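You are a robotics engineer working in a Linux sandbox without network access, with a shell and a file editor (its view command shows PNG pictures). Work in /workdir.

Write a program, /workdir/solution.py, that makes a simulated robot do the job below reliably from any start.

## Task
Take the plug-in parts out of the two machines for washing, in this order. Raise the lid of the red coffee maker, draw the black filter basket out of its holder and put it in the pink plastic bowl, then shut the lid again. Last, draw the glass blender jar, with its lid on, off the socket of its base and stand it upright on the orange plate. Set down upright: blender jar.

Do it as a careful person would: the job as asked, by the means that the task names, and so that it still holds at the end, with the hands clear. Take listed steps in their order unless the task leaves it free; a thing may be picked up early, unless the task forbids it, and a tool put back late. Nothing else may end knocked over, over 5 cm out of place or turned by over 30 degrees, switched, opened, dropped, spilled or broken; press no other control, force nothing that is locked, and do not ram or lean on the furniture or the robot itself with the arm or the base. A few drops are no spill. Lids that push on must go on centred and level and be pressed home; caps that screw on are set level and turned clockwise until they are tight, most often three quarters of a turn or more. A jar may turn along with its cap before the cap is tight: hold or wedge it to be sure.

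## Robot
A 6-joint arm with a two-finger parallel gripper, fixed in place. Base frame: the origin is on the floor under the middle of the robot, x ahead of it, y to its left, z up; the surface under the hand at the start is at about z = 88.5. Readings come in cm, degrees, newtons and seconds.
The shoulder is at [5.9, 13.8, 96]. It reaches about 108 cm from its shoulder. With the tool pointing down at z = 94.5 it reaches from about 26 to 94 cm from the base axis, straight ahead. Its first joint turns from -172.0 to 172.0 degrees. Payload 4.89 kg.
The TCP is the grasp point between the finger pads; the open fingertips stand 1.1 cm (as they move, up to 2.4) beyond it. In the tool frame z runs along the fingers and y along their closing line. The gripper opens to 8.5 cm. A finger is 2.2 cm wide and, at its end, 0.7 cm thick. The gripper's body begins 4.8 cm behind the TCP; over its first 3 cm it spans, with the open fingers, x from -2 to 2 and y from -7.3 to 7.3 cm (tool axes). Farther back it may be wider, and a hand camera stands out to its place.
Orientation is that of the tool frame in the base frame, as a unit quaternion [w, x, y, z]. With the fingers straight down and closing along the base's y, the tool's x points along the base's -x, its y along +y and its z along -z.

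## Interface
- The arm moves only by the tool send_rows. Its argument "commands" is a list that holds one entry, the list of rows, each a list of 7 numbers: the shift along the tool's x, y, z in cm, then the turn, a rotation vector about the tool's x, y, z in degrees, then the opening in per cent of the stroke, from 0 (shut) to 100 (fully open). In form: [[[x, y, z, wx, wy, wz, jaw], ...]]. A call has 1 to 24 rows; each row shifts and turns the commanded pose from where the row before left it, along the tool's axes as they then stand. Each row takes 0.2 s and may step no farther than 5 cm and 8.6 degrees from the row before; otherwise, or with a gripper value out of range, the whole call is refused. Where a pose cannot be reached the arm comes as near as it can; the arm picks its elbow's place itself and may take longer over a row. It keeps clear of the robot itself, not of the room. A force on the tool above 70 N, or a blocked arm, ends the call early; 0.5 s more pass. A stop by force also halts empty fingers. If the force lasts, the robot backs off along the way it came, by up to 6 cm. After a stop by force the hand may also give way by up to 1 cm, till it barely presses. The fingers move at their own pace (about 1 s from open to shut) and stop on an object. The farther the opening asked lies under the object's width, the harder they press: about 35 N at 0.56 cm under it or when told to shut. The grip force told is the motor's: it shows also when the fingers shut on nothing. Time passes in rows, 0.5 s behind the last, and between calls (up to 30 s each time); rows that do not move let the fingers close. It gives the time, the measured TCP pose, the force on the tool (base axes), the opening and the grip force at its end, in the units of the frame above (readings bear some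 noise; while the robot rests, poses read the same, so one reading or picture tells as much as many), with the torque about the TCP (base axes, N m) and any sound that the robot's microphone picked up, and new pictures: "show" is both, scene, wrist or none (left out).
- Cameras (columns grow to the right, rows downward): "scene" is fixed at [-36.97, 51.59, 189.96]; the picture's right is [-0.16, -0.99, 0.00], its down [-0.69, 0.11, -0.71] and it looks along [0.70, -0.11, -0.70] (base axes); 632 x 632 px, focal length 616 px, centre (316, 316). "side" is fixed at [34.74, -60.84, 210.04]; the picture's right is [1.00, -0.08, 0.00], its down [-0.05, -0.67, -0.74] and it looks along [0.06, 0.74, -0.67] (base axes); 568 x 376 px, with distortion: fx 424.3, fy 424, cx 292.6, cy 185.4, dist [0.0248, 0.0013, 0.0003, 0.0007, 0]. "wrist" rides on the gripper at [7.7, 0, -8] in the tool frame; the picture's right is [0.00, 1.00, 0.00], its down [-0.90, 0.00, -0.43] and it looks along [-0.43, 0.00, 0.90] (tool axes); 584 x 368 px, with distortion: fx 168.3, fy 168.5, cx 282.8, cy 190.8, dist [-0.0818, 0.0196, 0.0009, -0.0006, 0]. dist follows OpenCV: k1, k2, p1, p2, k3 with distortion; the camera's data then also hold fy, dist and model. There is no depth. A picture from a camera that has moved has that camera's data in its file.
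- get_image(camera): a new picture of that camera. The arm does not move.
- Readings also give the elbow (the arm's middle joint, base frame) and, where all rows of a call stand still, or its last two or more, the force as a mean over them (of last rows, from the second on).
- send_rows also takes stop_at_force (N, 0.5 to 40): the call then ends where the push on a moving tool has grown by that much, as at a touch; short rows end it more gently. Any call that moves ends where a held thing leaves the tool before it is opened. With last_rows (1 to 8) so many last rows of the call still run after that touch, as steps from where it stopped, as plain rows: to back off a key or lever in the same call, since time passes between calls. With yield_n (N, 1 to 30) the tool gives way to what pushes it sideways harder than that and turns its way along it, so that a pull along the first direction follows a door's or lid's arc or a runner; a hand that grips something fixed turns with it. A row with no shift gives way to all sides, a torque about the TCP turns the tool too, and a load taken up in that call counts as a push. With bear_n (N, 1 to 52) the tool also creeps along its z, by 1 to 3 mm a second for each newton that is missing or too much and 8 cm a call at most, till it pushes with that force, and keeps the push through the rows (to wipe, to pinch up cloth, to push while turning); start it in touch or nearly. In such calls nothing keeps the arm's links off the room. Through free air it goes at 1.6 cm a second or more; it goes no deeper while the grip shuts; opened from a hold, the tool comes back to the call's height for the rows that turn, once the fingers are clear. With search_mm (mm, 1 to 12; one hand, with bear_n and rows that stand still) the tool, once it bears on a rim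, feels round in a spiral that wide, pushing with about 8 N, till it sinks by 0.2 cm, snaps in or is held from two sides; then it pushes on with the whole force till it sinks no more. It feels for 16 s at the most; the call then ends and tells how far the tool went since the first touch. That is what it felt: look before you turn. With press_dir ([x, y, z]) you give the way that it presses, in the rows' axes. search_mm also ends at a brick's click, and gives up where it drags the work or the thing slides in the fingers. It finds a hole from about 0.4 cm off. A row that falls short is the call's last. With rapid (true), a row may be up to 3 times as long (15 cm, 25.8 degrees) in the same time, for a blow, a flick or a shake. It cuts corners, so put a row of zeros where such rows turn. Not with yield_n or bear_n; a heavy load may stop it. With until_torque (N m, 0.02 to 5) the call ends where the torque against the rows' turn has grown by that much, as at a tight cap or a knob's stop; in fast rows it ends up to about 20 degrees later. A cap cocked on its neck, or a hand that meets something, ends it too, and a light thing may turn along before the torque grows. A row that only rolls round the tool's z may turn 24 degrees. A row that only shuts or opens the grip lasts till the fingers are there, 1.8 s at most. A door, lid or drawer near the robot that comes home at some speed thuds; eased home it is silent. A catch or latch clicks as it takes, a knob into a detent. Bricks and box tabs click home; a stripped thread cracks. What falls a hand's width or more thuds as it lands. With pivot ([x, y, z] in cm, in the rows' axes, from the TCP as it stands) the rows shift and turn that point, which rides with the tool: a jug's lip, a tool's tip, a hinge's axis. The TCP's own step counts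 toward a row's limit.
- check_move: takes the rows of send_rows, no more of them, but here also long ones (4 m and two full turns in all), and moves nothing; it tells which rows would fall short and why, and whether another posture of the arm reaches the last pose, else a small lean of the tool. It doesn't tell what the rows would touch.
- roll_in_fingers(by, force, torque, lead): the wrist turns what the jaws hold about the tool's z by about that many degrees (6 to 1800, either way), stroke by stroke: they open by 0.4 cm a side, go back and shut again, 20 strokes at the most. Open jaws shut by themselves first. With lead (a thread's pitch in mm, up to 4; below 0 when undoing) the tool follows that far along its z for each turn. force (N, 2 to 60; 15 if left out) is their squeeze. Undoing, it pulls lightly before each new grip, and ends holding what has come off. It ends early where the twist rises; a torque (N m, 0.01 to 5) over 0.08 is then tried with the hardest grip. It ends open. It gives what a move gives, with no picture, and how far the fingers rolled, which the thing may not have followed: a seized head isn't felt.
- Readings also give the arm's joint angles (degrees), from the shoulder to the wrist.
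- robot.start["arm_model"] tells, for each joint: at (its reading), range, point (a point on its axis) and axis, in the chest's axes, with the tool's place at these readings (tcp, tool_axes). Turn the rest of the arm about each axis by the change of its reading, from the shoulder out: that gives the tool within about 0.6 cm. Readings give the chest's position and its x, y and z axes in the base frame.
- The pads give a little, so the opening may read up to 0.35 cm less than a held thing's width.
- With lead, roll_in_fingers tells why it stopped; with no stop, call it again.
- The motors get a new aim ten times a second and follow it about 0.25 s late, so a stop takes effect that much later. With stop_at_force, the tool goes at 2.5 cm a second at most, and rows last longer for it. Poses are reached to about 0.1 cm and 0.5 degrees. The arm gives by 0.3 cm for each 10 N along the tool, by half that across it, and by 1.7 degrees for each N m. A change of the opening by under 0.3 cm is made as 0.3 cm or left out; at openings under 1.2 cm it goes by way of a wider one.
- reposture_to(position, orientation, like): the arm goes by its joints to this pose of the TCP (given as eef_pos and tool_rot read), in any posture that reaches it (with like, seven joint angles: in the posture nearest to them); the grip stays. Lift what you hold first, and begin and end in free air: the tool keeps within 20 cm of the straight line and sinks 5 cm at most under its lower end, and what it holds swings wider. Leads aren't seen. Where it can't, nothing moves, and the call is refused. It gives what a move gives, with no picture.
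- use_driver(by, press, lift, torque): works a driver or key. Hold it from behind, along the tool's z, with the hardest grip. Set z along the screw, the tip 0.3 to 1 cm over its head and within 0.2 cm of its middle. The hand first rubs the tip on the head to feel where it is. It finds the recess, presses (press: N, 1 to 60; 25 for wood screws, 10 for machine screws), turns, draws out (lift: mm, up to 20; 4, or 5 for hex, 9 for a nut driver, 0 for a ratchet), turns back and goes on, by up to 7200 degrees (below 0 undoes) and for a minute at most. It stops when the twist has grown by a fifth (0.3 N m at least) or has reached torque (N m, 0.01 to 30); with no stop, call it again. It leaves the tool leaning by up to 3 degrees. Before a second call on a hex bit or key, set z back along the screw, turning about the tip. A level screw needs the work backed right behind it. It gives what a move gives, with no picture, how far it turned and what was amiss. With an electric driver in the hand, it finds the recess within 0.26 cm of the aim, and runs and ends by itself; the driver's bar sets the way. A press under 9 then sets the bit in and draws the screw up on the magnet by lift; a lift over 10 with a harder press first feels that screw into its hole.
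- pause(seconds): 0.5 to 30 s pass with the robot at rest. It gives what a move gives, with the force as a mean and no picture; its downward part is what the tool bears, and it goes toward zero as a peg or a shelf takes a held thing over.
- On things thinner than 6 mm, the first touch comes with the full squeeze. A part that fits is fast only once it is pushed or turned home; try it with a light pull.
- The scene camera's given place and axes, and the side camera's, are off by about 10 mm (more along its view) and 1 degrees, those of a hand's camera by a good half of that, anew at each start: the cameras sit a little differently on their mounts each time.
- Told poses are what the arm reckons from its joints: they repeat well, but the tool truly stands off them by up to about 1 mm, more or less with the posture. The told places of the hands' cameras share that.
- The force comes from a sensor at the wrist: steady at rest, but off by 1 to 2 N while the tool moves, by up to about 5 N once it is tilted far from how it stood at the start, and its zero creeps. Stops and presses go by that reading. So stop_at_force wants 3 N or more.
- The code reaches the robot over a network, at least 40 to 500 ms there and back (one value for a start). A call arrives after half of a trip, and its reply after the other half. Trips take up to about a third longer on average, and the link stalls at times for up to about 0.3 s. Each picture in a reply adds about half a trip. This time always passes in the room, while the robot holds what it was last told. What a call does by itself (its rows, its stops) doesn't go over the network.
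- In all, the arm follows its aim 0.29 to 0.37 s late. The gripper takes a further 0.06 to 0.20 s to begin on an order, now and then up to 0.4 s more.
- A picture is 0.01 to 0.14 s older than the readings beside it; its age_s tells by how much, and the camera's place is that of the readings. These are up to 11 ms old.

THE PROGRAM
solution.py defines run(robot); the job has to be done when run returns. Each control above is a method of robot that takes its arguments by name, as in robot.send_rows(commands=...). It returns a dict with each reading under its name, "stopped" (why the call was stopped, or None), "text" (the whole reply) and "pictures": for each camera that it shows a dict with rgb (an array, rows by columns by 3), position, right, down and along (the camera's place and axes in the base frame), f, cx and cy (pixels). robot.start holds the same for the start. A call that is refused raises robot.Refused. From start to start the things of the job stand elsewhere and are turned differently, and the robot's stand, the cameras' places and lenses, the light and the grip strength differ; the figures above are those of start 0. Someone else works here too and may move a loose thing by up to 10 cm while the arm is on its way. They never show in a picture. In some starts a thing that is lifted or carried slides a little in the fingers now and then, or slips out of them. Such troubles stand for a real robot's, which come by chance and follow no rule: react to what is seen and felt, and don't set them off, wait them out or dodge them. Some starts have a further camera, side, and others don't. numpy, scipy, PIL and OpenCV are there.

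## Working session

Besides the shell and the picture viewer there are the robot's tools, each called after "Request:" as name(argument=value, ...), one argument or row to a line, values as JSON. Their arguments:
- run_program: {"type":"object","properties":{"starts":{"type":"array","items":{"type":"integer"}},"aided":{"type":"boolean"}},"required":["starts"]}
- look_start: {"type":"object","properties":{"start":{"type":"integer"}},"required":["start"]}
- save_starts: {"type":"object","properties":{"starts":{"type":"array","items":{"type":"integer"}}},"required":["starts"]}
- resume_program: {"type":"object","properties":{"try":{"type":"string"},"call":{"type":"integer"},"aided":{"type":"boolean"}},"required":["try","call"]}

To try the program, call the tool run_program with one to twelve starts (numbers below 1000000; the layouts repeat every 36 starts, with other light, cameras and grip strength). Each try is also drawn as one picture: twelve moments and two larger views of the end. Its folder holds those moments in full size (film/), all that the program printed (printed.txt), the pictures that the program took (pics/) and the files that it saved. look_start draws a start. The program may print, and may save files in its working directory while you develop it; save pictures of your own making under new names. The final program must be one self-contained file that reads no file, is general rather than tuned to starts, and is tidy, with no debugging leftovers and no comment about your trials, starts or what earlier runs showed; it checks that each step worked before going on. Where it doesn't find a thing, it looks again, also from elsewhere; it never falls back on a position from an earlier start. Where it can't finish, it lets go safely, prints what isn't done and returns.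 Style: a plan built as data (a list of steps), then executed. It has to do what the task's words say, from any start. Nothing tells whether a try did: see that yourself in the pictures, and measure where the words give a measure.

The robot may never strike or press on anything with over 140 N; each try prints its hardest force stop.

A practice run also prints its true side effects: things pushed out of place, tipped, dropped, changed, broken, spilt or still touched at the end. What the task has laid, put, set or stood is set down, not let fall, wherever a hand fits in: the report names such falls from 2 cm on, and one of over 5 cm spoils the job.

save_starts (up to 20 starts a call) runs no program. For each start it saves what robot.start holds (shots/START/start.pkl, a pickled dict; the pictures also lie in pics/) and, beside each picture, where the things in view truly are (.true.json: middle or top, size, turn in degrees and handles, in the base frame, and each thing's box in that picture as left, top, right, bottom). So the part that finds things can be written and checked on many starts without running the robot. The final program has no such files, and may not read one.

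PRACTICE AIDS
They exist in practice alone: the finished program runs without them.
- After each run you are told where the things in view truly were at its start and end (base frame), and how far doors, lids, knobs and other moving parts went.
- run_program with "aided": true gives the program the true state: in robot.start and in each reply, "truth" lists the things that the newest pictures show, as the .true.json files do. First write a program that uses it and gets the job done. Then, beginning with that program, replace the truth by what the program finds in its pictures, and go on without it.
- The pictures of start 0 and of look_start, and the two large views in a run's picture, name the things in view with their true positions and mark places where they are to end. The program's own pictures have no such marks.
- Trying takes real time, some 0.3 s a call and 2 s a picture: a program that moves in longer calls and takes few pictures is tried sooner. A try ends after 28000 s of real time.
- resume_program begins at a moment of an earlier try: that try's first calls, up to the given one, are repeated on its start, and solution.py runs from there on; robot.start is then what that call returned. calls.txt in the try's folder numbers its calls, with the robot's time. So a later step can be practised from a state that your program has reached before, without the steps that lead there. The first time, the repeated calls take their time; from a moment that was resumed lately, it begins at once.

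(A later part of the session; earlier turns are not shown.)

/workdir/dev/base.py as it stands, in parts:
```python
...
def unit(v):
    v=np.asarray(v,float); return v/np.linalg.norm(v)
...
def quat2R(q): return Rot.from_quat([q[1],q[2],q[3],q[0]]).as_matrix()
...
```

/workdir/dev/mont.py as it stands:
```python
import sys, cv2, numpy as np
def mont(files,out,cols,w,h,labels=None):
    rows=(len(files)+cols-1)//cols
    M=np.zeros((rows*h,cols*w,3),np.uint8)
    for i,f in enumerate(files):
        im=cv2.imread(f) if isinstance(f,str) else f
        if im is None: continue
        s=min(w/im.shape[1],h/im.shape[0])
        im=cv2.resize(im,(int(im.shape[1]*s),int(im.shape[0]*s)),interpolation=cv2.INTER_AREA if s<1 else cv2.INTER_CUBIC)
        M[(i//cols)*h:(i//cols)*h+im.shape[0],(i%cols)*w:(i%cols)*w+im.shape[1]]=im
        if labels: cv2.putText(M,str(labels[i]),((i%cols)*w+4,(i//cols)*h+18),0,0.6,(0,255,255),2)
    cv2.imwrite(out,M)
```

Request:
run_program(
  starts=[1],
  aided=true,
)

```text
start 1: the program ran to its end; ended at 34 s after 17 calls; force stops 0; side effects: none; picture: runs/004_start1/film.png
truly, at the start (base frame, cm): coffee maker lid middle [85.6, -18.2, 120.2], turned to 8.8 degrees (shut 0.0, open 82.0); filter basket middle [82.5, -18.5, 113.0], turned -84.0 degrees; plastic bowl middle [53.3, -8.6, 91.8], turned -16.0 degrees; blender jar middle [88.4, 32.3, 113.8], turned 108.0 degrees; plastic plate middle [48.8, 18.6, 89.5], turned -77.0 degrees
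truly, at the end (base frame, cm): coffee maker lid middle [85.6, -18.2, 120.2], turned to 8.8 degrees (shut 0.0, open 82.0); filter basket middle [82.5, -18.5, 113.0], turned -84.0 degrees; plastic bowl middle [53.3, -8.6, 91.8], turned -16.0 degrees; blender jar middle [88.4, 32.3, 113.8], turned 108.0 degrees; plastic plate middle [48.8, 18.6, 89.5], turned -77.0 degrees; moka pot top middle [88.2, 5.2, 102.9], turned -30.0 degrees; blender lid middle [89.0, 30.5, 126.4], turned -72.0 degrees; blender dial middle [81.8, 28.2, 94.9], turned to 0.0 degrees (shut 0.0, open 120.0); microwave power dial middle [72.5, 45.1, 106.3], turned to 0.0 degrees (shut 0.0, open 140.0); blender rotor middle [89.0, 30.5, 105.5], turned to 0.0 degrees (shut 0.0, open 360.0); moka pot middle [86.5, 6.2, 92.5], turned -30.0 degrees; microwave time dial middle [72.5, 45.1, 100.0], turned to -0.0 degrees (shut 0.0, open 240.0); coffee carafe middle [80.8, -15.8, 99.6], turned 121.0 degrees; strainer middle [99.6, 17.1, 119.1], turned -90.0 degrees; strainer middle [99.5, 2.1, 119.7], turned -90.0 degrees; coffee maker switch middle [73.8, -17.0, 90.3], slid to -0.0 (shut 0.0, open 0.3)
truly, parts that move: coffee maker lid turns from 0 (shut) to 82 (open) degrees: 8.8 at the start, 8.8 to 8.8 on the way, 8.8 at the end; coffee maker switch slides from 0 (shut) to 3 (open) mm: -0 at the start, -0 to -0 on the way, -0 at the end; crockery cupboard middle door turns from 0 (shut) to 100 (open) degrees: 70 at the start, 70 to 70 on the way, 70 at the end; squeezer arm turns from 0 (shut) to 130 (open) degrees: 0 at the start, 0 to 0 on the way, 0 at the end; sandwich maker lid turns from 0 (shut) to 100 (open) degrees: -0 at the start, -0 to -0 on the way, -0 at the end; blender rotor turns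 from 0 (shut) to 360 (open) degrees: 0 at the start, 0 to 0 on the way, 0 at the end; blender dial turns from 0 (shut) to 120 (open) degrees: 0 at the start, 0 to 0 on the way, 0 at the end; microwave power dial turns from 0 (shut) to 140 (open) degrees: 0 at the start, 0 to 0 on the way, 0 at the end
top None []
s2 t 5.5 p [ 57.46  -3.52 135.05] err [-0.04 -0.02  0.05] rot 0.33 F [-0.9 -1.2  0.8] M [0.   0.18 0.06] w 8.51 0.0 q [-36.2 -21.1 123.5 186.4  54.3  -3.6] stop None []
c0 t 7.6 p [ 67.54 -18.44 127.99] err [ 0.04  0.06 -0.01] rot 0.40 F [-0.6 -1.3 -0.4] M [ 0.11 -0.03  0.06] w 8.51 0.0 q [-40.   -2.4  95.  135.2  60.2 -28.5] stop None []
c1 t 9.0 p [ 68.49 -20.02 122.06] err [-0.01 -0.02  0.06] rot 0.39 F [-1.1 -1.2  0.6] M [0.04 0.13 0.06] w 8.51 0.0 q [-46.2   4.1 110.9 174.1  42.4 -23.9] stop None []
c2 t 10.6 p [ 76.46 -19.12 129.92] err [-0.04 -0.02 -0.08] rot 0.49 F [-1.4 -1.  -0.1] M [ 0.05 -0.02  0.01] w 8.51 0.0 q [-37.8   9.6  85.9 147.   52.8 -25.7] stop None []
c3 t 12.2 p [ 70.47 -30.47 128.06] err [-0.03  0.03  0.06] rot 0.49 F [-0.8 -0.2 -0.1] M [-0.01  0.03 -0.06] w 8.51 0.1 q [-52.7  13.9  73.8 105.4  36.7 -68.4] stop None []
c4 t 14.5 p [ 68.48  -8.44 128.03] err [-0.02  0.06  0.03] rot 0.14 F [-1.1 -0.5  0.8] M [0.09 0.04 0.  ] w 8.51 0.0 q [-19.9  -3.8 100.7 151.7  90.2   0. ] stop None []
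c5 t 16.8 p [ 74.49  -2.57 123.95] err [-0.01 -0.07 -0.05] rot 0.45 F [-2.  -0.5  0.8] M [ 0.12 -0.09  0.1 ] w 8.51 0.1 q [ -3.6  10.2  90.9 150.  118.8  22.5] stop None []
b0 t 20.5 p [ 66.53  11.51 121.91] err [ 0.03  0.01 -0.09] rot 0.16 F [-1.1 -1.2 -0.3] M [ 0.1  -0.03  0.04] w 8.51 0.0 q [-11.1  -5.8 111.  156.6  66.7 -17.6] stop None []
b1 t 22.3 p [ 68.54  27.54 122.11] err [0.04 0.04 0.11] rot 0.36 F [-1.  -0.7  0.3] M [0.04 0.04 0.  ] w 8.51 0.1 q [ 10.2   4.4 101.2 160.3  83.9  -4.4] stop None []
b2 t 23.8 p [ 76.48  34.58 121.06] err [-0.02  0.08  0.06] rot 0.27 F [-1.5 -0.2 -0.5] M [ 0.01 -0.07 -0.08] w 8.51 0.0 q [ 15.7  18.7  85.4 159.   88.   -1.5] stop None []
b3 t 25.1 p [ 79.46  36.82 118.99] err [-0.04 -0.08 -0.01] rot 0.26 F [-1.  -0.4 -0.9] M [ 0.04 -0.07 -0.05] w 8.51 0.1 q [ 16.9  24.4  80.5 159.9  89.   -0.8] stop None []
b4 t 26.8 p [ 74.47  26.64 113.96] err [-0.03  0.14 -0.04] rot 0.59 F [-0.8 -1.2 -0.4] M [0.08 0.02 0.03] w 8.51 0.1 q [  7.7  16.1 103.9 179.9  80.9  -4.7] stop None []
b5 t 28.8 p [ 74.53  26.43 134.94] err [ 0.03 -0.07 -0.06] rot 0.30 F [-0.5 -1.  -0.3] M [0.07 0.02 0.05] w 8.51 0.0 q [  7.9   9.6  76.2 140.3  82.   -6. ] stop None []
e t 31.1 p [ 57.51  11.64 120.02] err [0.01 0.14 0.02] rot 0.54 F [-0.6 -0.3  0.7] M [ 0.03  0.05 -0.01] w 8.51 0.1 q [ -8.3 -13.1 104.7 119.   76.8 -23.1] stop None []
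grip t 33.4 p [ 57.52  11.65 119.99] F [-0.9 -0.4  0.5] M [ 0.03 -0.02 -0.02] w 0.0 21.3 None
```

```bash
cd /workdir; ls runs/004_start1 runs/004_start1/pics runs/004_start1/film; head -30 runs/004_start1/printed.txt; cat runs/004_start1/calls.txt | cut -c1-200; cat > dev/show.py <<'E'
import sys,pickle,glob,cv2,numpy as np
from mont import mont
run=glob.glob(f'/workdir/runs/{int(sys.argv[1]):03d}_*')[0]
L=pickle.load(open(run+'/log.pkl','rb'))
cam=sys.argv[2]; tags=sys.argv[3].split(',') if len(sys.argv)>3 and sys.argv[3]!='all' else None
cols=int(sys.argv[4]) if len(sys.argv)>4 else 2
W=int(sys.argv[5]) if len(sys.argv)>5 else 876
ims=[];lab=[]
for e in L:
    if cam in e['r']['pictures'] and (tags is None or e['tag'] in tags):
        im=e['r']['pictures'][cam]['rgb'][...,::-1]
        if cam=='wrist': im=im[::-1,::-1]
        im=(255*(im/255.)**0.7).astype(np.uint8)
        ims.append(np.ascontiguousarray(im)); lab.append(e['tag'])
mont(ims,'/workdir/dev/m1.png',cols,W,int(W*ims[0].shape[0]/ims[0].shape[1]),lab)
E
cd dev; python3 show.py 4 wrist s0,s1,c0,c1,c2,c4
```

```text
runs/004_start1:
calls.txt
film
film.png
log.pkl
pics
printed.txt
solution.py

runs/004_start1/film:
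00_0s.png
01_6s.png
02_6s.png
03_9s.png
04_14s.png
05_14s.png
06_20s.png
07_20s.png
08_24s.png
09_29s.png
10_29s.png
11_34s.png

runs/004_start1/pics:
000_scene.json
000_scene.png
000_side.json
000_side.png
000_wrist.json
000_wrist.png
001_wrist.json
001_wrist.png
002_wrist.json
002_wrist.png
003_wrist.json
003_wrist.png
005_wrist.json
005_wrist.png
006_scene.json
006_scene.png
006_wrist.json
006_wrist.png
007_wrist.json
007_wrist.png
008_wrist.json
008_wrist.png
009_wrist.json
009_wrist.png
011_wrist.json
011_wrist.png
012_wrist.json
012_wrist.png
014_wrist.json
014_wrist.png
015_scene.json
015_scene.png
015_wrist.json
015_wrist.png
016_wrist.json
016_wrist.png
017_wrist.json
017_wrist.png
018_wrist.json
018_wrist.png
020_wrist.json
020_wrist.png
021_wrist.json
021_wrist.png
<class 'list'> [{'name': 'coffee maker lid', 'centre': [85.6, -18.2, 120.2], 'handles': [[74.1, -19.4, 121.9]], 'moves': 'turns', 'axis': [-0.1, 0.99, 0.0], 'pivot': [94.9, -17.2, 118.8], 'now': 8.8, 'shut_open': [0.0, 82.0]}, {'name': 'filter basket', 'centre': [82.5, -18.5, 113.0], 'size': [12.2, 11.6, 9.6], 'yaw': -84.0, 'tilt': 0, 'foot_top_z': [108.2, 117.8], 'handles': [[82.5, -18.5, 117.4]]}, {'name': 'plastic bowl', 'centre': [53.3, -8.6, 91.8], 'size': [14.8, 14.1, 6.6], 'yaw': -16.0, 'tilt': 0, 'foot_top_z': [88.5, 95.1]}, {'name': 'blender jar', 'centre': [88.4, 32.3, 113.8], 'size': [16.1, 11.8, 
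s0 t 1.6 p [ 42.49  -3.52 119.95] err [-0.01 -0.02 -0.05] rot 0.39 F [0.  0.4 0.5] M [-0.06  0.07 -0.04] w 8.51 0.1 q [-35.2 -32.4 110.6  94.5  78.7 -33.9] stop None []
t: 1.6
eef_pos: [42.49, -3.52, 119.95]
tool_rot: [0.172, -0.003, 0.985, 0.0]
wrist_force: [0.0, 0.4, 0.5]
moment: [-0.06, 0.07, -0.04]
width: 8.51
finger_force: 0.1
joint angles: [-35.2, -32.4, 0.0, 110.6, 94.5, 78.7, -33.9]
elbow: [-12.21, 13.7, 131.92]
joints allow a turn about the tool's z of: [200.0, -140.0]
chest position: [0.0, 0.01, 96.0]
chest axes: [[1.0, -0.0001, 0.0], [0.0001, 1.0, 0.0], [0.0, 0.0, 1.0]]
s1 t 3.5 p [ 52.46  -3.54 122.08] err [-0.04 -0.04  0.08] rot 0.15 F [-1.5 -0.9  0. ] M [ 0.08 -0.06  0.05] w 8.51 0.0 q [-35.6 -30.5 123.2 136.7  63.6 -24.6] stop None []
s2 t 5.5 p [ 57.46  -3.52 135.05] err [-0.04 -0.02  0.05] rot 0.33 F [-0.9 -1.2  0.8] M [0.   0.18 0.06] w 8.51 0.0 q [-36.2 -21.1 123.5 186.4  54.3  -3.6] stop None []
c0 t 7.6 p [ 67.54 -18.44 127.99] err [ 0.04  0.06 -0.01] rot 0.40 F [-0.6 -1.3 -0.4] M [ 0.11 -0.03  0.06] w 8.51 0.0 q [-40.   -2.4  95.  135.2  60.2 -28.5] stop None []
c1 t 9.0 p [ 68.49 -20.02 122.06] err [-0.01 -0.02  0.06] rot 0.39 F [-1.1 -1.2  0.6] M [0.04 0.13 0.06] w 8.51 0.0 q [-46.2   4.1 110.9 174.1  42.4 -23.9] stop None []
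c2 t 10.6 p [ 76.46 -19.12 129.92] err [-0.04 -0.02 -0.08] rot 0.49 F [-1.4 -1.  -0.1] M [ 0.05 -0.02  0.01] w 8.51 0.0 q [-37.8   9.6  85.9 147.   52.8 -25.7] stop None []
c3 t 12.2 p [ 70.47 -30.47 128.06] err [-0.03  0.03  0.06] rot 0.49 F [-0.8 -0.2 -0.1] M [-0.01  0.03 -0.06] w 8.51 0.1 q [-52.7  13.9  73.8 105.4  36.7 -68.4] stop None []
c4 t 14.5 p [ 68.48  -8.44 128.03] err [-0.02  0.06  0.03] rot 0.14 F [-1.1 -0.5  0.8] M [0.09 0.04 0.  ] w 8.51 0.0 q [-19.9  -3.8 100.7 151.7  90.2   0. ] stop None []
c5 t 16.8 p [ 74.49  -2.57 123.95] err [-0.01 -0.07 -0.05] rot 0.45 F [-2.  -0.5  0.8] M [ 0.12 -0.09  0.1 ] w 8.51 0.1 q [ -3.6  10.2  90.9 150.  118.8  22.5] stop None []
b0 t 20.5 p [ 66.53  11.51 121.91] err [ 0.03  0.01 -0.09] rot 0.16 F [-1.1 -1.2 -0.3] M [ 0.1  -0.03  0.04] w 8.51 0.0 q [-11.1  -5.8 111.  156.6  66.7 -17.6] stop None []
b1 t 22.3 p [ 68.54  27.54 122.11] err [0.04 0.04 0.11] rot 0.36 F [-1.  -0.7  0.3] M [0.04 0.04 0.  ] w 8.51 0.1 q [ 10.2   4.4 101.2 160.3  83.9  -4.4] stop None []
b2 t 23.8 p [ 76.48  34.58 121.06] err [-0.02  0.08  0.06] rot 0.27 F [-1.5 -0.2 -0.5] M [ 0.01 -0.07 -0.08] w 8.51 0.0 q [ 15.7  18.7  85.4 159.   88.   -1.5] stop None []
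b3 t 25.1 p [ 79.46  36.82 118.99] err [-0.04 -0.08 -0.01] rot 0.26 F [-1.  -0.4 -0.9] M [ 0.04 -0.07 -0.05] w 8.51 0.1 q [ 16.9  24.4  80.5 159.9  89.   -0.8] stop None []
b4 t 26.8 p [ 74.47  26.64 113.96] err [-0.03  0.14 -0.04] rot 0.59 F [-0.8 -1.2 -0.4] M [0.08 0.02 0.03] w 8.51 0.1 q [  7.7  16.1 103.9 179.9  80.9  -4.7] stop None []
b5 t 28.8 p [ 74.53  26.43 134.94] err [ 0.03 -0.07 -0.06] rot 0.30 F [-0.5 -1.  -0.3] M [0.07 0.02 0.05] w 8.51 0.0 q [  7.9   9.6  76.2 140.3  82.   -6. ] stop None []
e t 31.1 p [ 57.51  11.64 120.02] err [0.01 0.14 0.02] rot 0.54 F [-0.6 -0.3  0.7] M [ 0.03  0.05 -0.01] w 8.51 0.1 q [ -8.3 -13.1 104.7 119.   76.8 -23.1] stop None []
grip t 33.4 p [ 57.52  11.65 119.99] F [-0.9 -0.4  0.5] M [ 0.03 -0.02 -0.02] w 0.0 21.3 None
1 1.6 s send_rows
2 3.5 s send_rows
3 5.5 s send_rows
4 7.6 s send_rows
5 9.0 s send_rows
6 10.6 s send_rows
7 12.2 s send_rows
8 14.5 s send_rows
9 16.8 s send_rows
10 20.5 s send_rows
11 22.3 s send_rows
12 23.8 s send_rows
13 25.1 s send_rows
14 26.8 s send_rows
15 28.8 s send_rows
16 31.1 s send_rows
17 33.4 s send_rows
```

View /workdir/dev/m1.png

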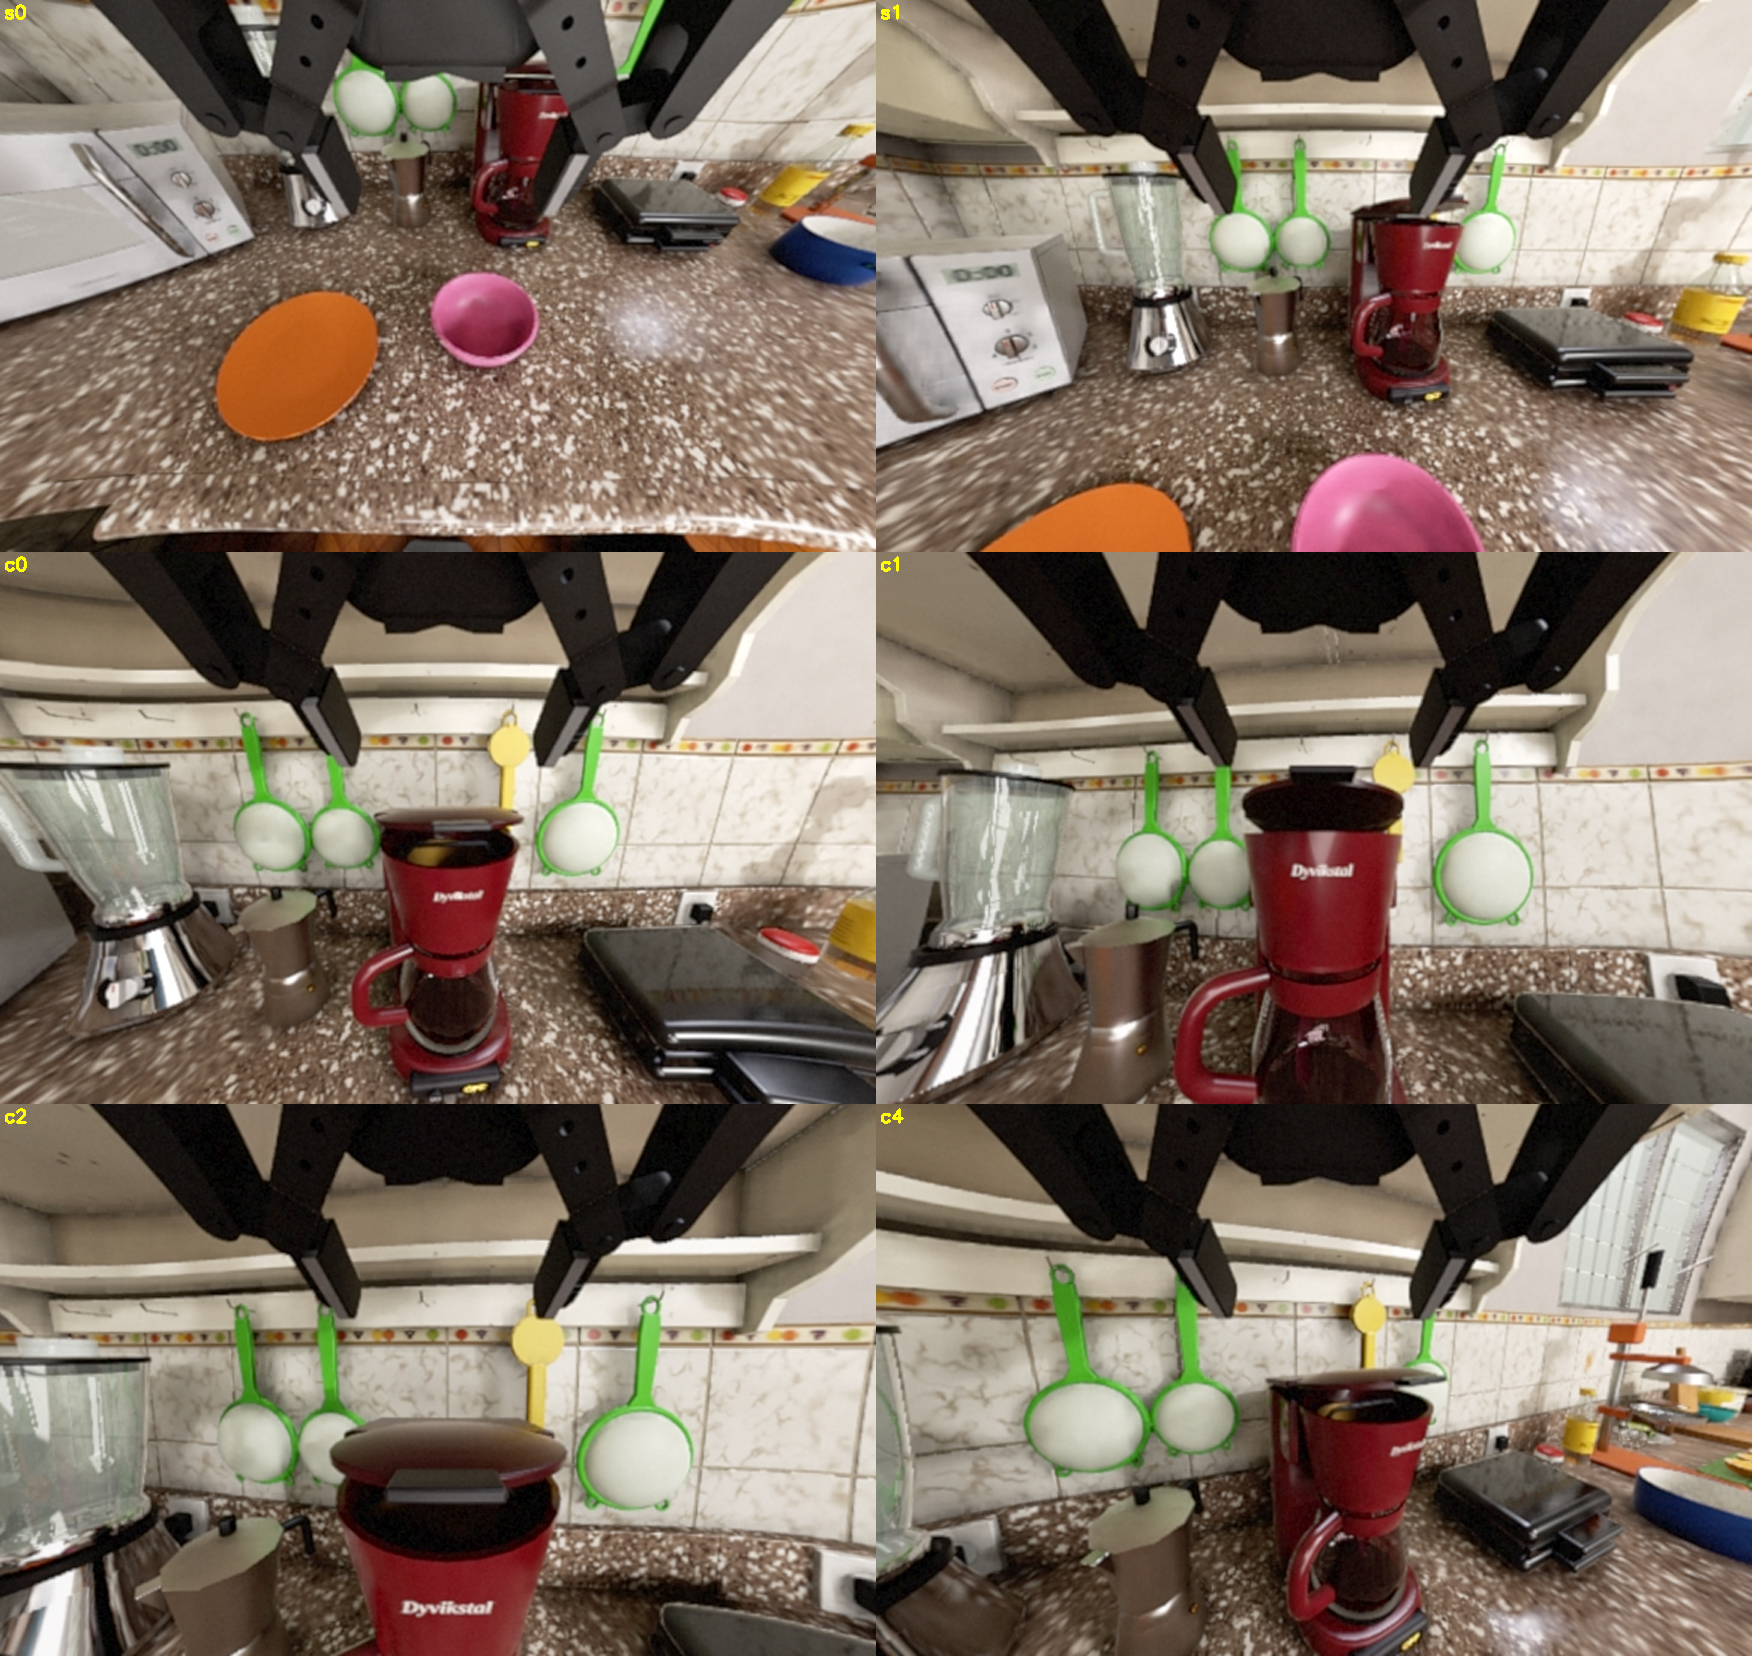

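```bash
cd /workdir/dev; python3 show.py 4 wrist b1,b2,b3,b4
```

```text
(no output)
```

View /workdir/dev/m1.png

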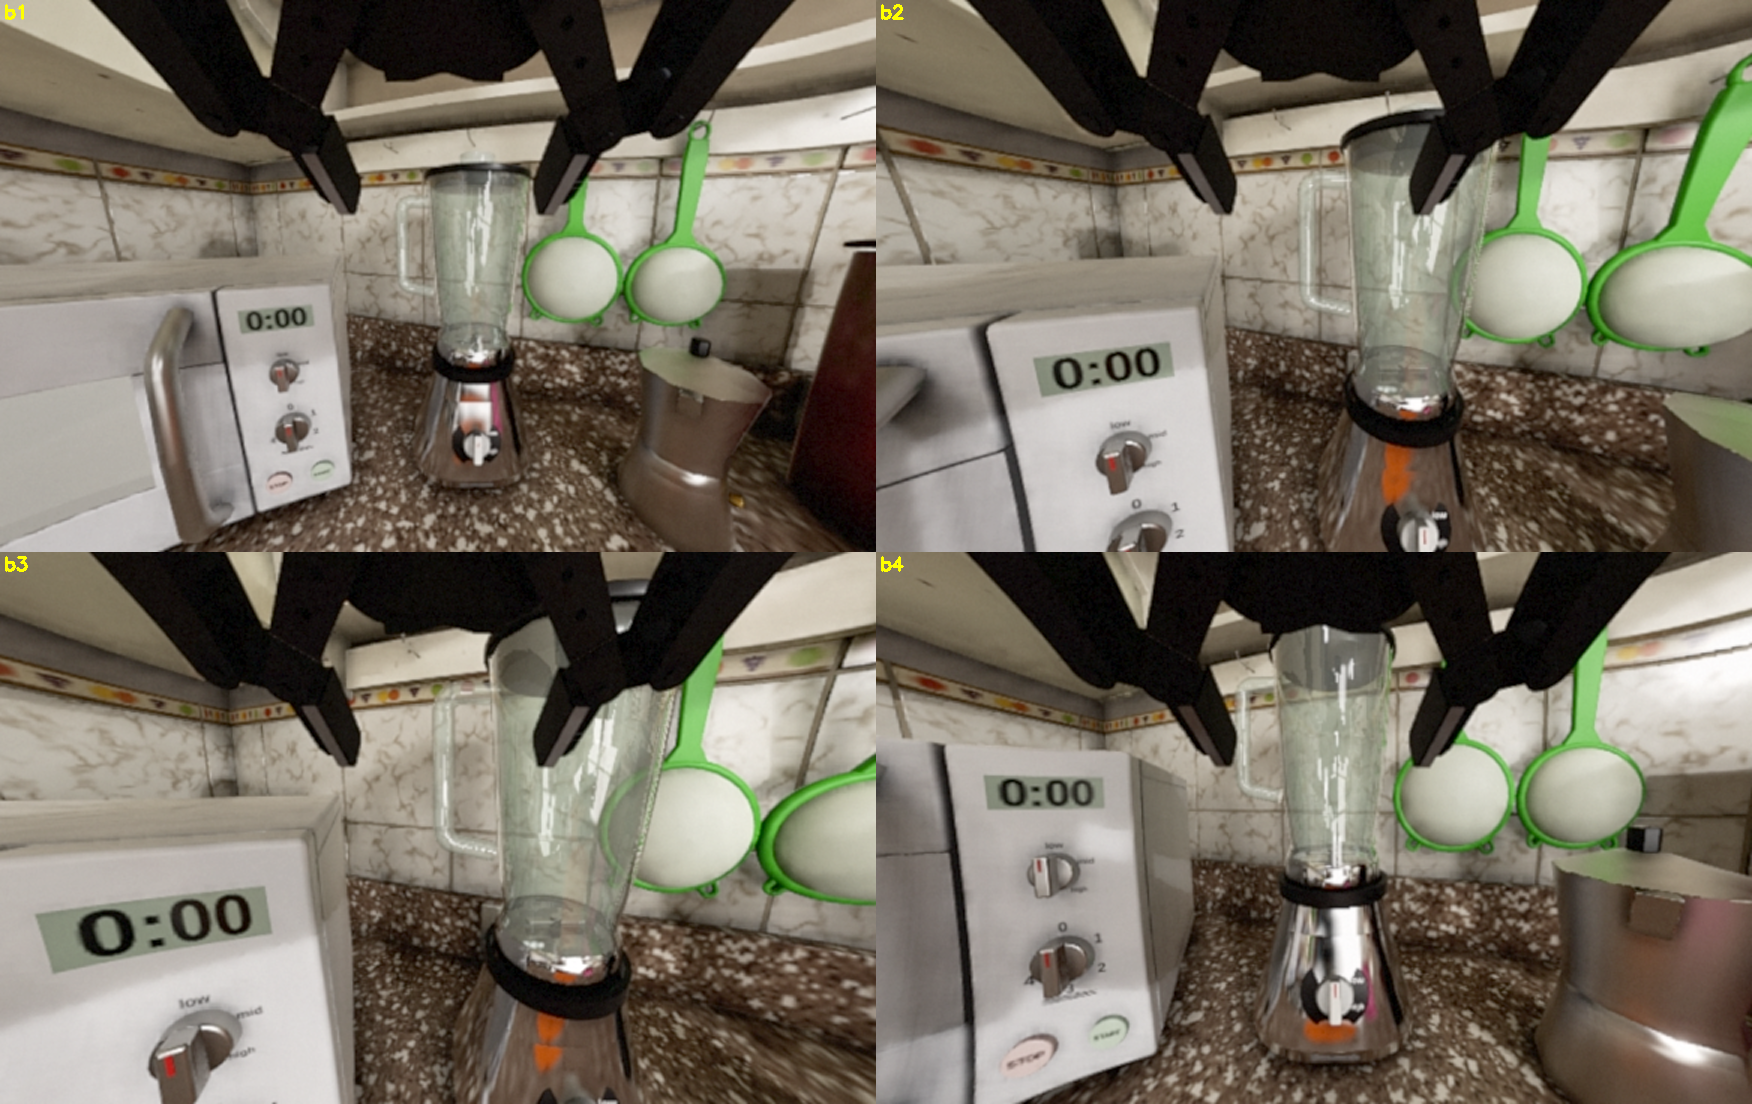

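```bash
cd /workdir/dev; cat > cal0.py <<'E'
from base import *
from mont import mont
np.set_printoptions(precision=3,suppress=True,linewidth=150)
ims=[]
for s in range(0,40,4):
    d=pickle.load(open(f'../shots/{s}/start.pkl','rb')); w=d['pictures']['wrist']
    R=quat2R(d['tool_rot']); C=np.c_[w['right'],w['down'],w['along']]
    print(s,R.T@(w['position']-d['eef_pos']),np.degrees(Rot.from_matrix(R.T@C).as_rotvec()),w['f'],w['cx'],w['cy'],w['dist'],[ (k,v['f'],v['rgb'].shape[:2]) for k,v in d['pictures'].items() if k!='wrist'])
    ims.append(w['rgb'][190:,:,::-1].copy())
mont(ims[:6],'m1.png',2,584,178)
E
python3 cal0.py
```

```text
0 [ 7.59   0.016 -7.95 ] [-19.998 -20.05   88.309] 168.3 282.8 190.8 [-0.082  0.02   0.001 -0.001  0.   ] [('scene', 615.7, (632, 632)), ('side', 424.3, (376, 568))]
4 [ 7.78 -0.04 -7.95] [-19.88  -19.977  88.382] 168.3 282.8 190.8 [-0.082  0.02   0.001 -0.001  0.   ] [('scene', 513.5, (632, 632)), ('side', 468.0, (376, 568))]
8 [ 7.678  0.089 -7.961] [-19.976 -19.871  88.382] 168.3 282.8 190.8 [-0.082  0.02   0.001 -0.001  0.   ] [('scene', 762.5, (632, 632)), ('side', 477.5, (376, 568))]
12 [ 7.728  0.124 -7.971] [-20.009 -19.92   88.438] 168.3 282.8 190.8 [-0.082  0.02   0.001 -0.001  0.   ] [('scene', 752.1, (632, 632)), ('side', 436.0, (376, 568))]
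16 [ 7.84  -0.008 -7.96 ] [-19.895 -19.892  88.369] 168.3 282.8 190.8 [-0.082  0.02   0.001 -0.001  0.   ] [('scene', 579.2, (632, 632)), ('side', 343.0, (376, 568))]
20 [ 7.596  0.05  -7.925] [-20.008 -20.054  88.342] 168.3 282.8 190.8 [-0.082  0.02   0.001 -0.001  0.   ] [('scene', 485.6, (632, 632)), ('side', 508.2, (376, 568))]
24 [ 7.82  0.1  -7.93] [-20.045 -19.928  88.367] 168.3 282.8 190.8 [-0.082  0.02   0.001 -0.001  0.   ] [('scene', 591.9, (632, 632)), ('side', 347.2, (376, 568))]
28 [ 7.7  -0.08 -7.92] [-19.848 -19.867  88.456] 168.3 282.8 190.8 [-0.082  0.02   0.001 -0.001  0.   ] [('scene', 543.9, (632, 632)), ('side', 483.3, (376, 568))]
32 [ 7.816 -0.084 -7.924] [-19.956 -20.093  88.418] 168.3 282.8 190.8 [-0.082  0.02   0.001 -0.001  0.   ] [('scene', 868.2, (632, 632)), ('side', 508.2, (376, 568))]
36 [ 7.69 -0.14 -7.93] [-20.085 -20.02   88.389] 168.3 282.8 190.8 [-0.082  0.02   0.001 -0.001  0.   ] [('scene', 514.0, (632, 632)), ('side', 508.2, (376, 568))]
```

View /workdir/dev/m1.png

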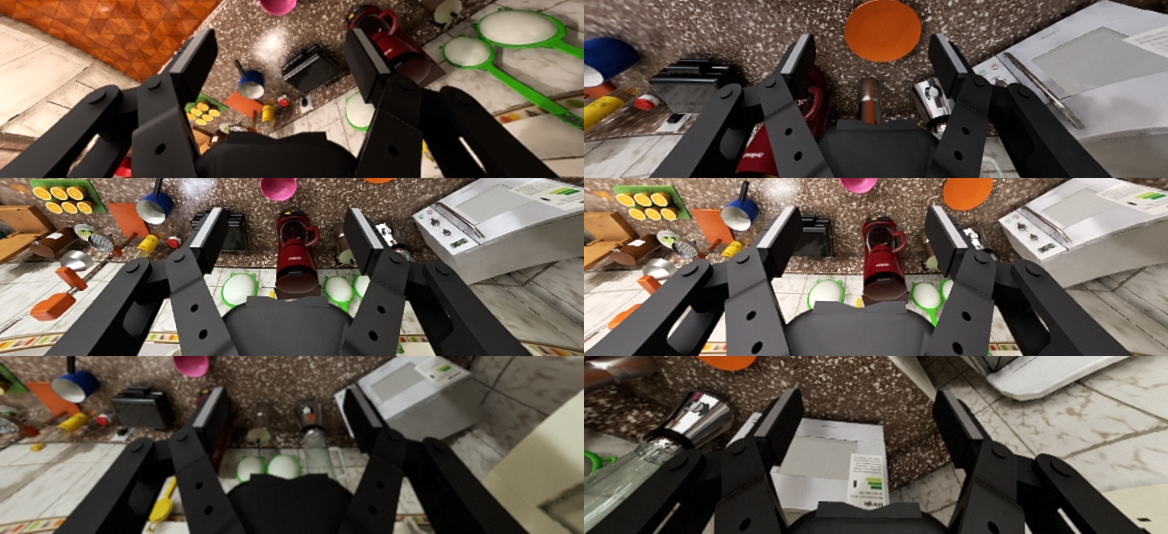

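```bash
cd /workdir/dev; cat > cam.py <<'E'
from base import *
from scipy.optimize import least_squares
import glob
np.set_printoptions(precision=3,suppress=True,linewidth=150)
class View:
    def __init__(s,pic,fix=np.zeros(6)):
        s.rgb=pic['rgb']; s.c0=np.array(pic['position'],float)
        s.A0=Rot.from_matrix(np.c_[pic['right'],pic['down'],pic['along']]).as_matrix()
        s.K=np.array([[pic['f'],0,pic['cx']],[0,pic.get('fy',pic['f']),pic['cy']],[0,0,1.]])
        s.dist=np.array(pic.get('dist',np.zeros(5)),float); s.adjust(fix)
    def adjust(s,fix):
        s.c=s.c0+s.A0@fix[:3]; s.A=s.A0@Rot.from_rotvec(np.radians(fix[3:6])).as_matrix()
    def project(s,P):
        P=np.asarray(P,float); Q=(P-s.c)@s.A; z=np.maximum(Q[...,2],1e-3)
        x,y=Q[...,0]/z,Q[...,1]/z; r2=np.minimum(x*x+y*y,9); k1,k2,p1,p2,k3=s.dist
        g=1+r2*(k1+r2*(k2+r2*k3))
        return np.stack([(x*g+2*p1*x*y+p2*(r2+2*x*x))*s.K[0,0]+s.K[0,2]+OFF,(y*g+p1*(r2+2*y*y)+2*p2*x*y)*s.K[1,1]+s.K[1,2]+OFF],-1)
    def local(s,uv):
        uv=np.asarray(uv,float).reshape(-1,1,2)-OFF
        xy=cv2.undistortPointsIter(uv,s.K,s.dist,None,None,(3,30,1e-6)).reshape(-1,2)
        d=np.c_[xy,np.ones(len(xy))]; return d/np.linalg.norm(d,axis=1)[:,None]
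    def rays(s,uv): return s.local(uv)@s.A.T
    def at_z(s,uv,z):
        d=s.rays(uv); return s.c+d*((z-s.c[2])/d[:,2])[:,None]
    def sample(s,P,img=None):
        uv=s.project(P).astype(np.float32)
        return cv2.remap(s.rgb if img is None else img,uv[...,0],uv[...,1],cv2.INTER_CUBIC)
OFF=-0.5
def load(n):
    return pickle.load(open(glob.glob(f'/workdir/runs/{int(n):03d}_*')[0]+'/log.pkl','rb'))
def tri(views,uvs):
    A=np.zeros((3,3));b=np.zeros(3)
    for v,uv in zip(views,uvs):
        d=v.rays(uv)[0]; M=np.eye(3)-np.outer(d,d); A+=M;b+=M@v.c
    P=np.linalg.solve(A,b); return P,[np.round(v.project(P)-uv,1).tolist() for v,uv in zip(views,uvs)]
def matches(views,near=40):
    sift=cv2.SIFT_create(contrastThreshold=0.02,enable_precise_upscale=True); F=[]
    for v in views:
        g=cv2.cvtColor(v.rgb,cv2.COLOR_RGB2GRAY)
        k,d=sift.detectAndCompute(g,None); uv=np.array([p.pt for p in k]); F.append((uv,d,v.local(uv)))
    out=[]
    for i in range(len(views)):
        for j in range(i):
            B=np.linalg.norm(views[i].c-views[j].c)
            if B>near or B<2: continue
            m=[a for a,b in cv2.BFMatcher().knnMatch(F[i][1],F[j][1],k=2) if a.distance<0.75*b.distance]
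            m=[a for a in m if np.linalg.norm(F[i][0][a.queryIdx]-F[j][0][a.trainIdx])>2]
            if not m: continue
            a=F[i][2][[x.queryIdx for x in m]]; b=F[j][2][[x.trainIdx for x in m]]
            e=epi(views[i],views[j],a,b); ok=np.abs(e)<4
            out.append((i,j,a[ok],b[ok]))
    return out
def epi(v,w,a,b):
    a=a@v.A.T; b=b@w.A.T; t=unit(w.c-v.c)
    na=np.cross(t,a); nb=np.cross(t,b)
    return 168*np.sum(na*b,1)/np.sqrt(np.sum(na*na,1)+np.sum(nb*nb,1))
def calibrate(views,M,verbose=True):
    def res(x):
        for v in views: v.adjust(x)
        return np.concatenate([epi(views[i],views[j],a,b)/0.4 for i,j,a,b in M]+[x/np.array([.4,.4,.4,.5,.5,.5])])
    r=least_squares(res,np.zeros(6),loss='cauchy'); e=res(r.x)[:-6]*0.4
    if verbose: print('n',len(e),'fix',r.x,'med',np.median(np.abs(e)),'sd',np.sqrt(np.diag(np.linalg.inv(r.jac.T@r.jac))))
    return r.x
E
cat > cal1.py <<'E'
from cam import *
L=[e for e in load(4) if 'wrist' in e['r']['pictures']]
for e in L[:8]:
    d=e['r'];w=d['pictures']['wrist'];R=quat2R(d['tool_rot']); C=np.c_[w['right'],w['down'],w['along']]
    print(R.T@(w['position']-d['eef_pos']),np.degrees(Rot.from_matrix(R.T@C).as_rotvec()),w['age_s'])
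V=[View(e['r']['pictures']['wrist']) for e in L[:-1]]
t=time.time();M=matches(V);print(time.time()-t,[(i,j,len(a)) for i,j,a,b in M if len(a)>15])
calibrate(V,M)
for sub in ([0,1,2,3],[3,4,5,6,7,8],[9,10,11,12,13,14],[0,1,9,15]):
    calibrate(V,[m for m in M if m[0] in sub and m[1] in sub])
E
python3 cal1.py
```

```text
[ 7.813  0.064 -8.023] [-19.959 -20.009  88.395] 0.024
[ 7.791  0.069 -8.042] [-19.961 -19.977  88.35 ] 0.023
[ 7.769  0.062 -8.121] [-20.036 -19.97   88.288] 0.042
[ 7.822  0.04  -8.063] [-19.956 -19.987  88.286] 0.017
[ 7.83   0.033 -8.057] [-19.987 -20.002  88.306] 0.018
[ 7.793  0.091 -8.062] [-19.92  -20.06   88.289] 0.019
[ 7.791  0.094 -8.024] [-20.017 -19.996  88.389] 0.016
[ 7.816  0.018 -8.084] [-19.953 -20.074  88.342] 0.024
4.447608709335327 [(1, 0, 130), (2, 1, 57), (3, 1, 134), (3, 2, 45), (4, 1, 41), (4, 2, 41), (4, 3, 128), (5, 1, 36), (5, 2, 52), (5, 3, 176), (5, 4, 205), (6, 1, 38), (6, 2, 27), (6, 3, 141), (6, 4, 153), (6, 5, 224), (7, 1, 68), (7, 2, 93), (7, 3, 129), (7, 4, 28), (7, 5, 36), (7, 6, 24), (8, 3, 17), (8, 7, 120), (9, 1, 50), (9, 2, 36), (9, 5, 18), (9, 7, 27), (9, 8, 42), (10, 0, 17), (10, 1, 27), (10, 8, 18), (10, 9, 180), (11, 9, 63), (11, 10, 233), (12, 9, 34), (12, 10, 156), (12, 11, 559), (13, 9, 85), (13, 10, 302), (13, 11, 210), (13, 12, 154), (14, 1, 19), (14, 7, 28), (14, 9, 80), (14, 10, 206), (14, 11, 198), (14, 12, 140), (14, 13, 115), (15, 0, 81), (15, 1, 163), (15, 7, 19), (15, 9, 119), (15, 10, 38), (15, 14, 28)]
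n 5879 fix [-0.18  -0.064 -0.658 -0.087 -0.35  -0.199] med 0.10177960261363697 sd [0.028 0.039 0.015 0.018 0.018 0.012]
n 381 fix [-0.03   0.013 -0.639  0.106 -0.341 -0.2  ] med 0.12276967245039921 sd [0.403 0.177 0.045 0.149 0.075 0.056]
n 1405 fix [-0.2   -0.185 -0.711 -0.087 -0.328 -0.122] med 0.10007702221850628 sd [0.079 0.086 0.056 0.049 0.072 0.074]
n 2715 fix [-0.066 -0.232 -0.906 -0.124 -0.371 -0.17 ] med 0.07467829179959443 sd [0.411 0.156 0.14  0.037 0.032 0.031]
n 555 fix [ 0.016  0.035 -0.676  0.075 -0.315 -0.287] med 0.11593551411522625 sd [0.184 0.091 0.057 0.122 0.062 0.057]
```

```bash
cd /workdir/dev; cat > meas.py <<'E'
from cam import *
from mont import mont
def ortho(v,O,ex,ey,xr,yr,ppc=20,grid=2,gamma=0.7):
    xs=np.arange(xr[0],xr[1],1/ppc); ys=np.arange(yr[1],yr[0],-1/ppc)
    P=np.asarray(O)+xs[None,:,None]*np.asarray(ex)+ys[:,None,None]*np.asarray(ey)
    im=v.sample(P)[...,::-1]; im=np.ascontiguousarray((255*(im/255.)**gamma).astype(np.uint8))
    for x in np.arange(np.ceil(xr[0]/grid)*grid,xr[1],grid):
        for y in np.arange(np.ceil(yr[0]/grid)*grid,yr[1],grid):
            cv2.circle(im,(int(round((x-xr[0])*ppc)),int(round((yr[1]-y)*ppc))),1,(255,255,0),-1)
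        cv2.putText(im,'%g'%x,(int((x-xr[0])*ppc)-5,im.shape[0]-4),0,0.38,(0,255,255),1)
    for y in np.arange(np.ceil(yr[0]/grid)*grid,yr[1],grid):
        cv2.putText(im,'%g'%y,(2,int((yr[1]-y)*ppc)+4),0,0.38,(0,255,255),1)
    return im
def views(n,fix):
    return {e['tag']:View(e['r']['pictures']['wrist'],np.array(fix)) for e in load(n) if 'wrist' in e['r']['pictures']}
FIX1=[-0.18,-0.064,-0.658,-0.087,-0.35,-0.199]
E
python3 -c "
from meas import *
V=views(4,FIX1)
ex=-np.array([np.cos(np.radians(108)),np.sin(np.radians(108)),0])
ims=[ortho(V[t],[89,30.5,0],ex,[0,0,1],(-13,9),(98,131),24) for t in ['b1','b2','b4']]
cv2.imwrite('m1.png',np.hstack(ims))
"
```

```text
(no output)
```

View /workdir/dev/m1.png

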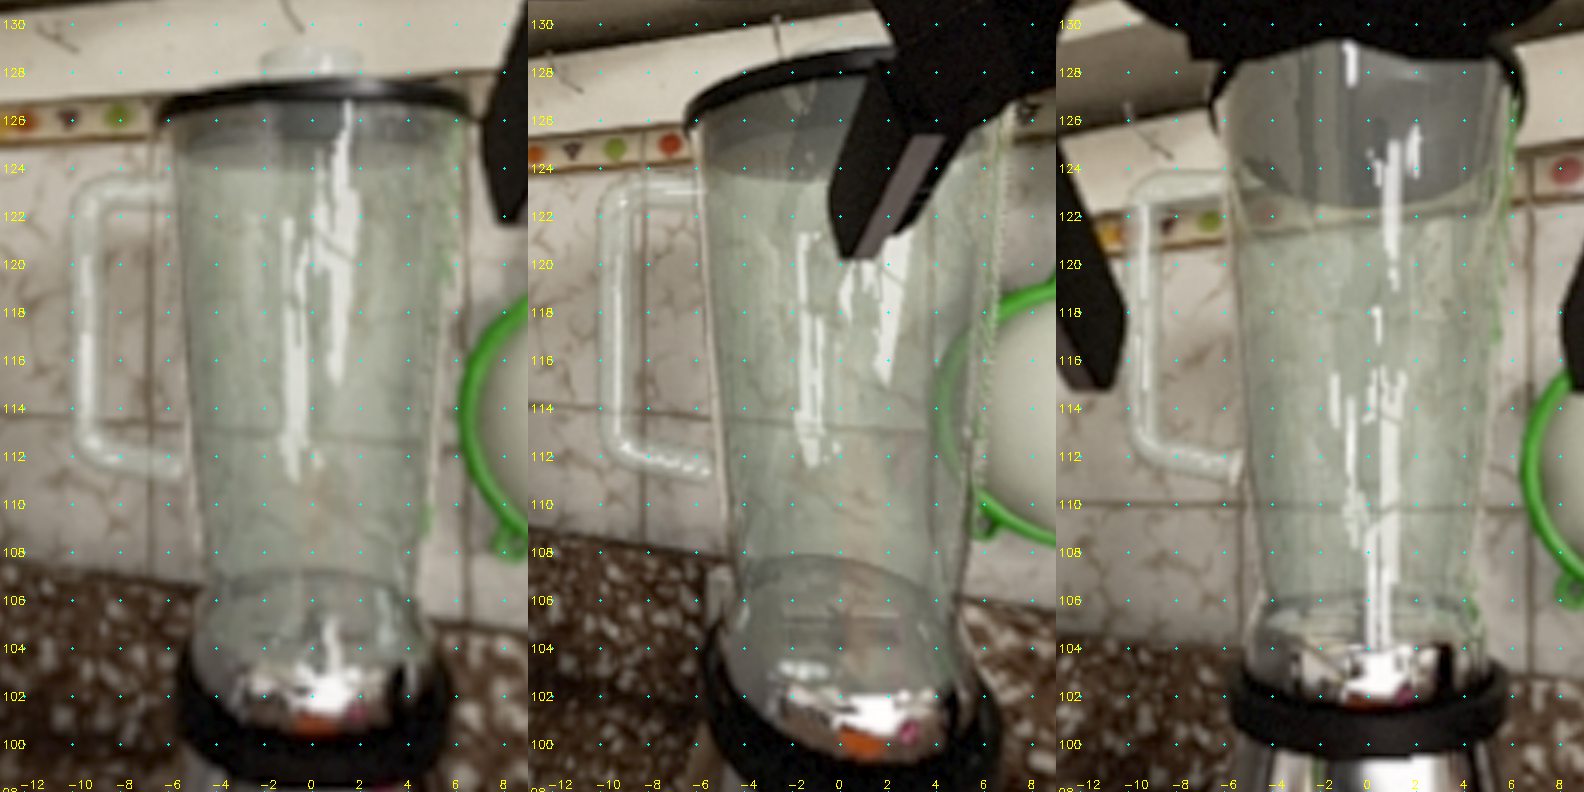

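```bash
cd /workdir/dev; python3 -c "
from meas import *
V=views(4,FIX1)
a=np.radians(6); f=np.array([np.cos(a),np.sin(a),0]); l=np.array([-np.sin(a),np.cos(a),0]); O=np.array([82.5,-18.5,0])
ims=[ortho(V['c1'],O-9*f,-l,[0,0,1],(-10,10),(104,128),26),ortho(V['c2'],O-9*f,-l,[0,0,1],(-10,10),(104,128),26),ortho(V['c2'],O+[0,0,122.2],-l,f,(-10,10),(-12,12),26)]
d=pickle.load(open('../shots/1/start.pkl','rb'));s=View(d['pictures']['scene'])
r2=[ortho(s,O,f,[0,0,1],(-14,16),(108,128),26),ortho(V['c5'],O,f,[0,0,1],(-14,16),(108,128),26)]
cv2.imwrite('m1.png',np.vstack([np.hstack(ims),np.hstack(r2)]))
"
```

```text
(no output)
```

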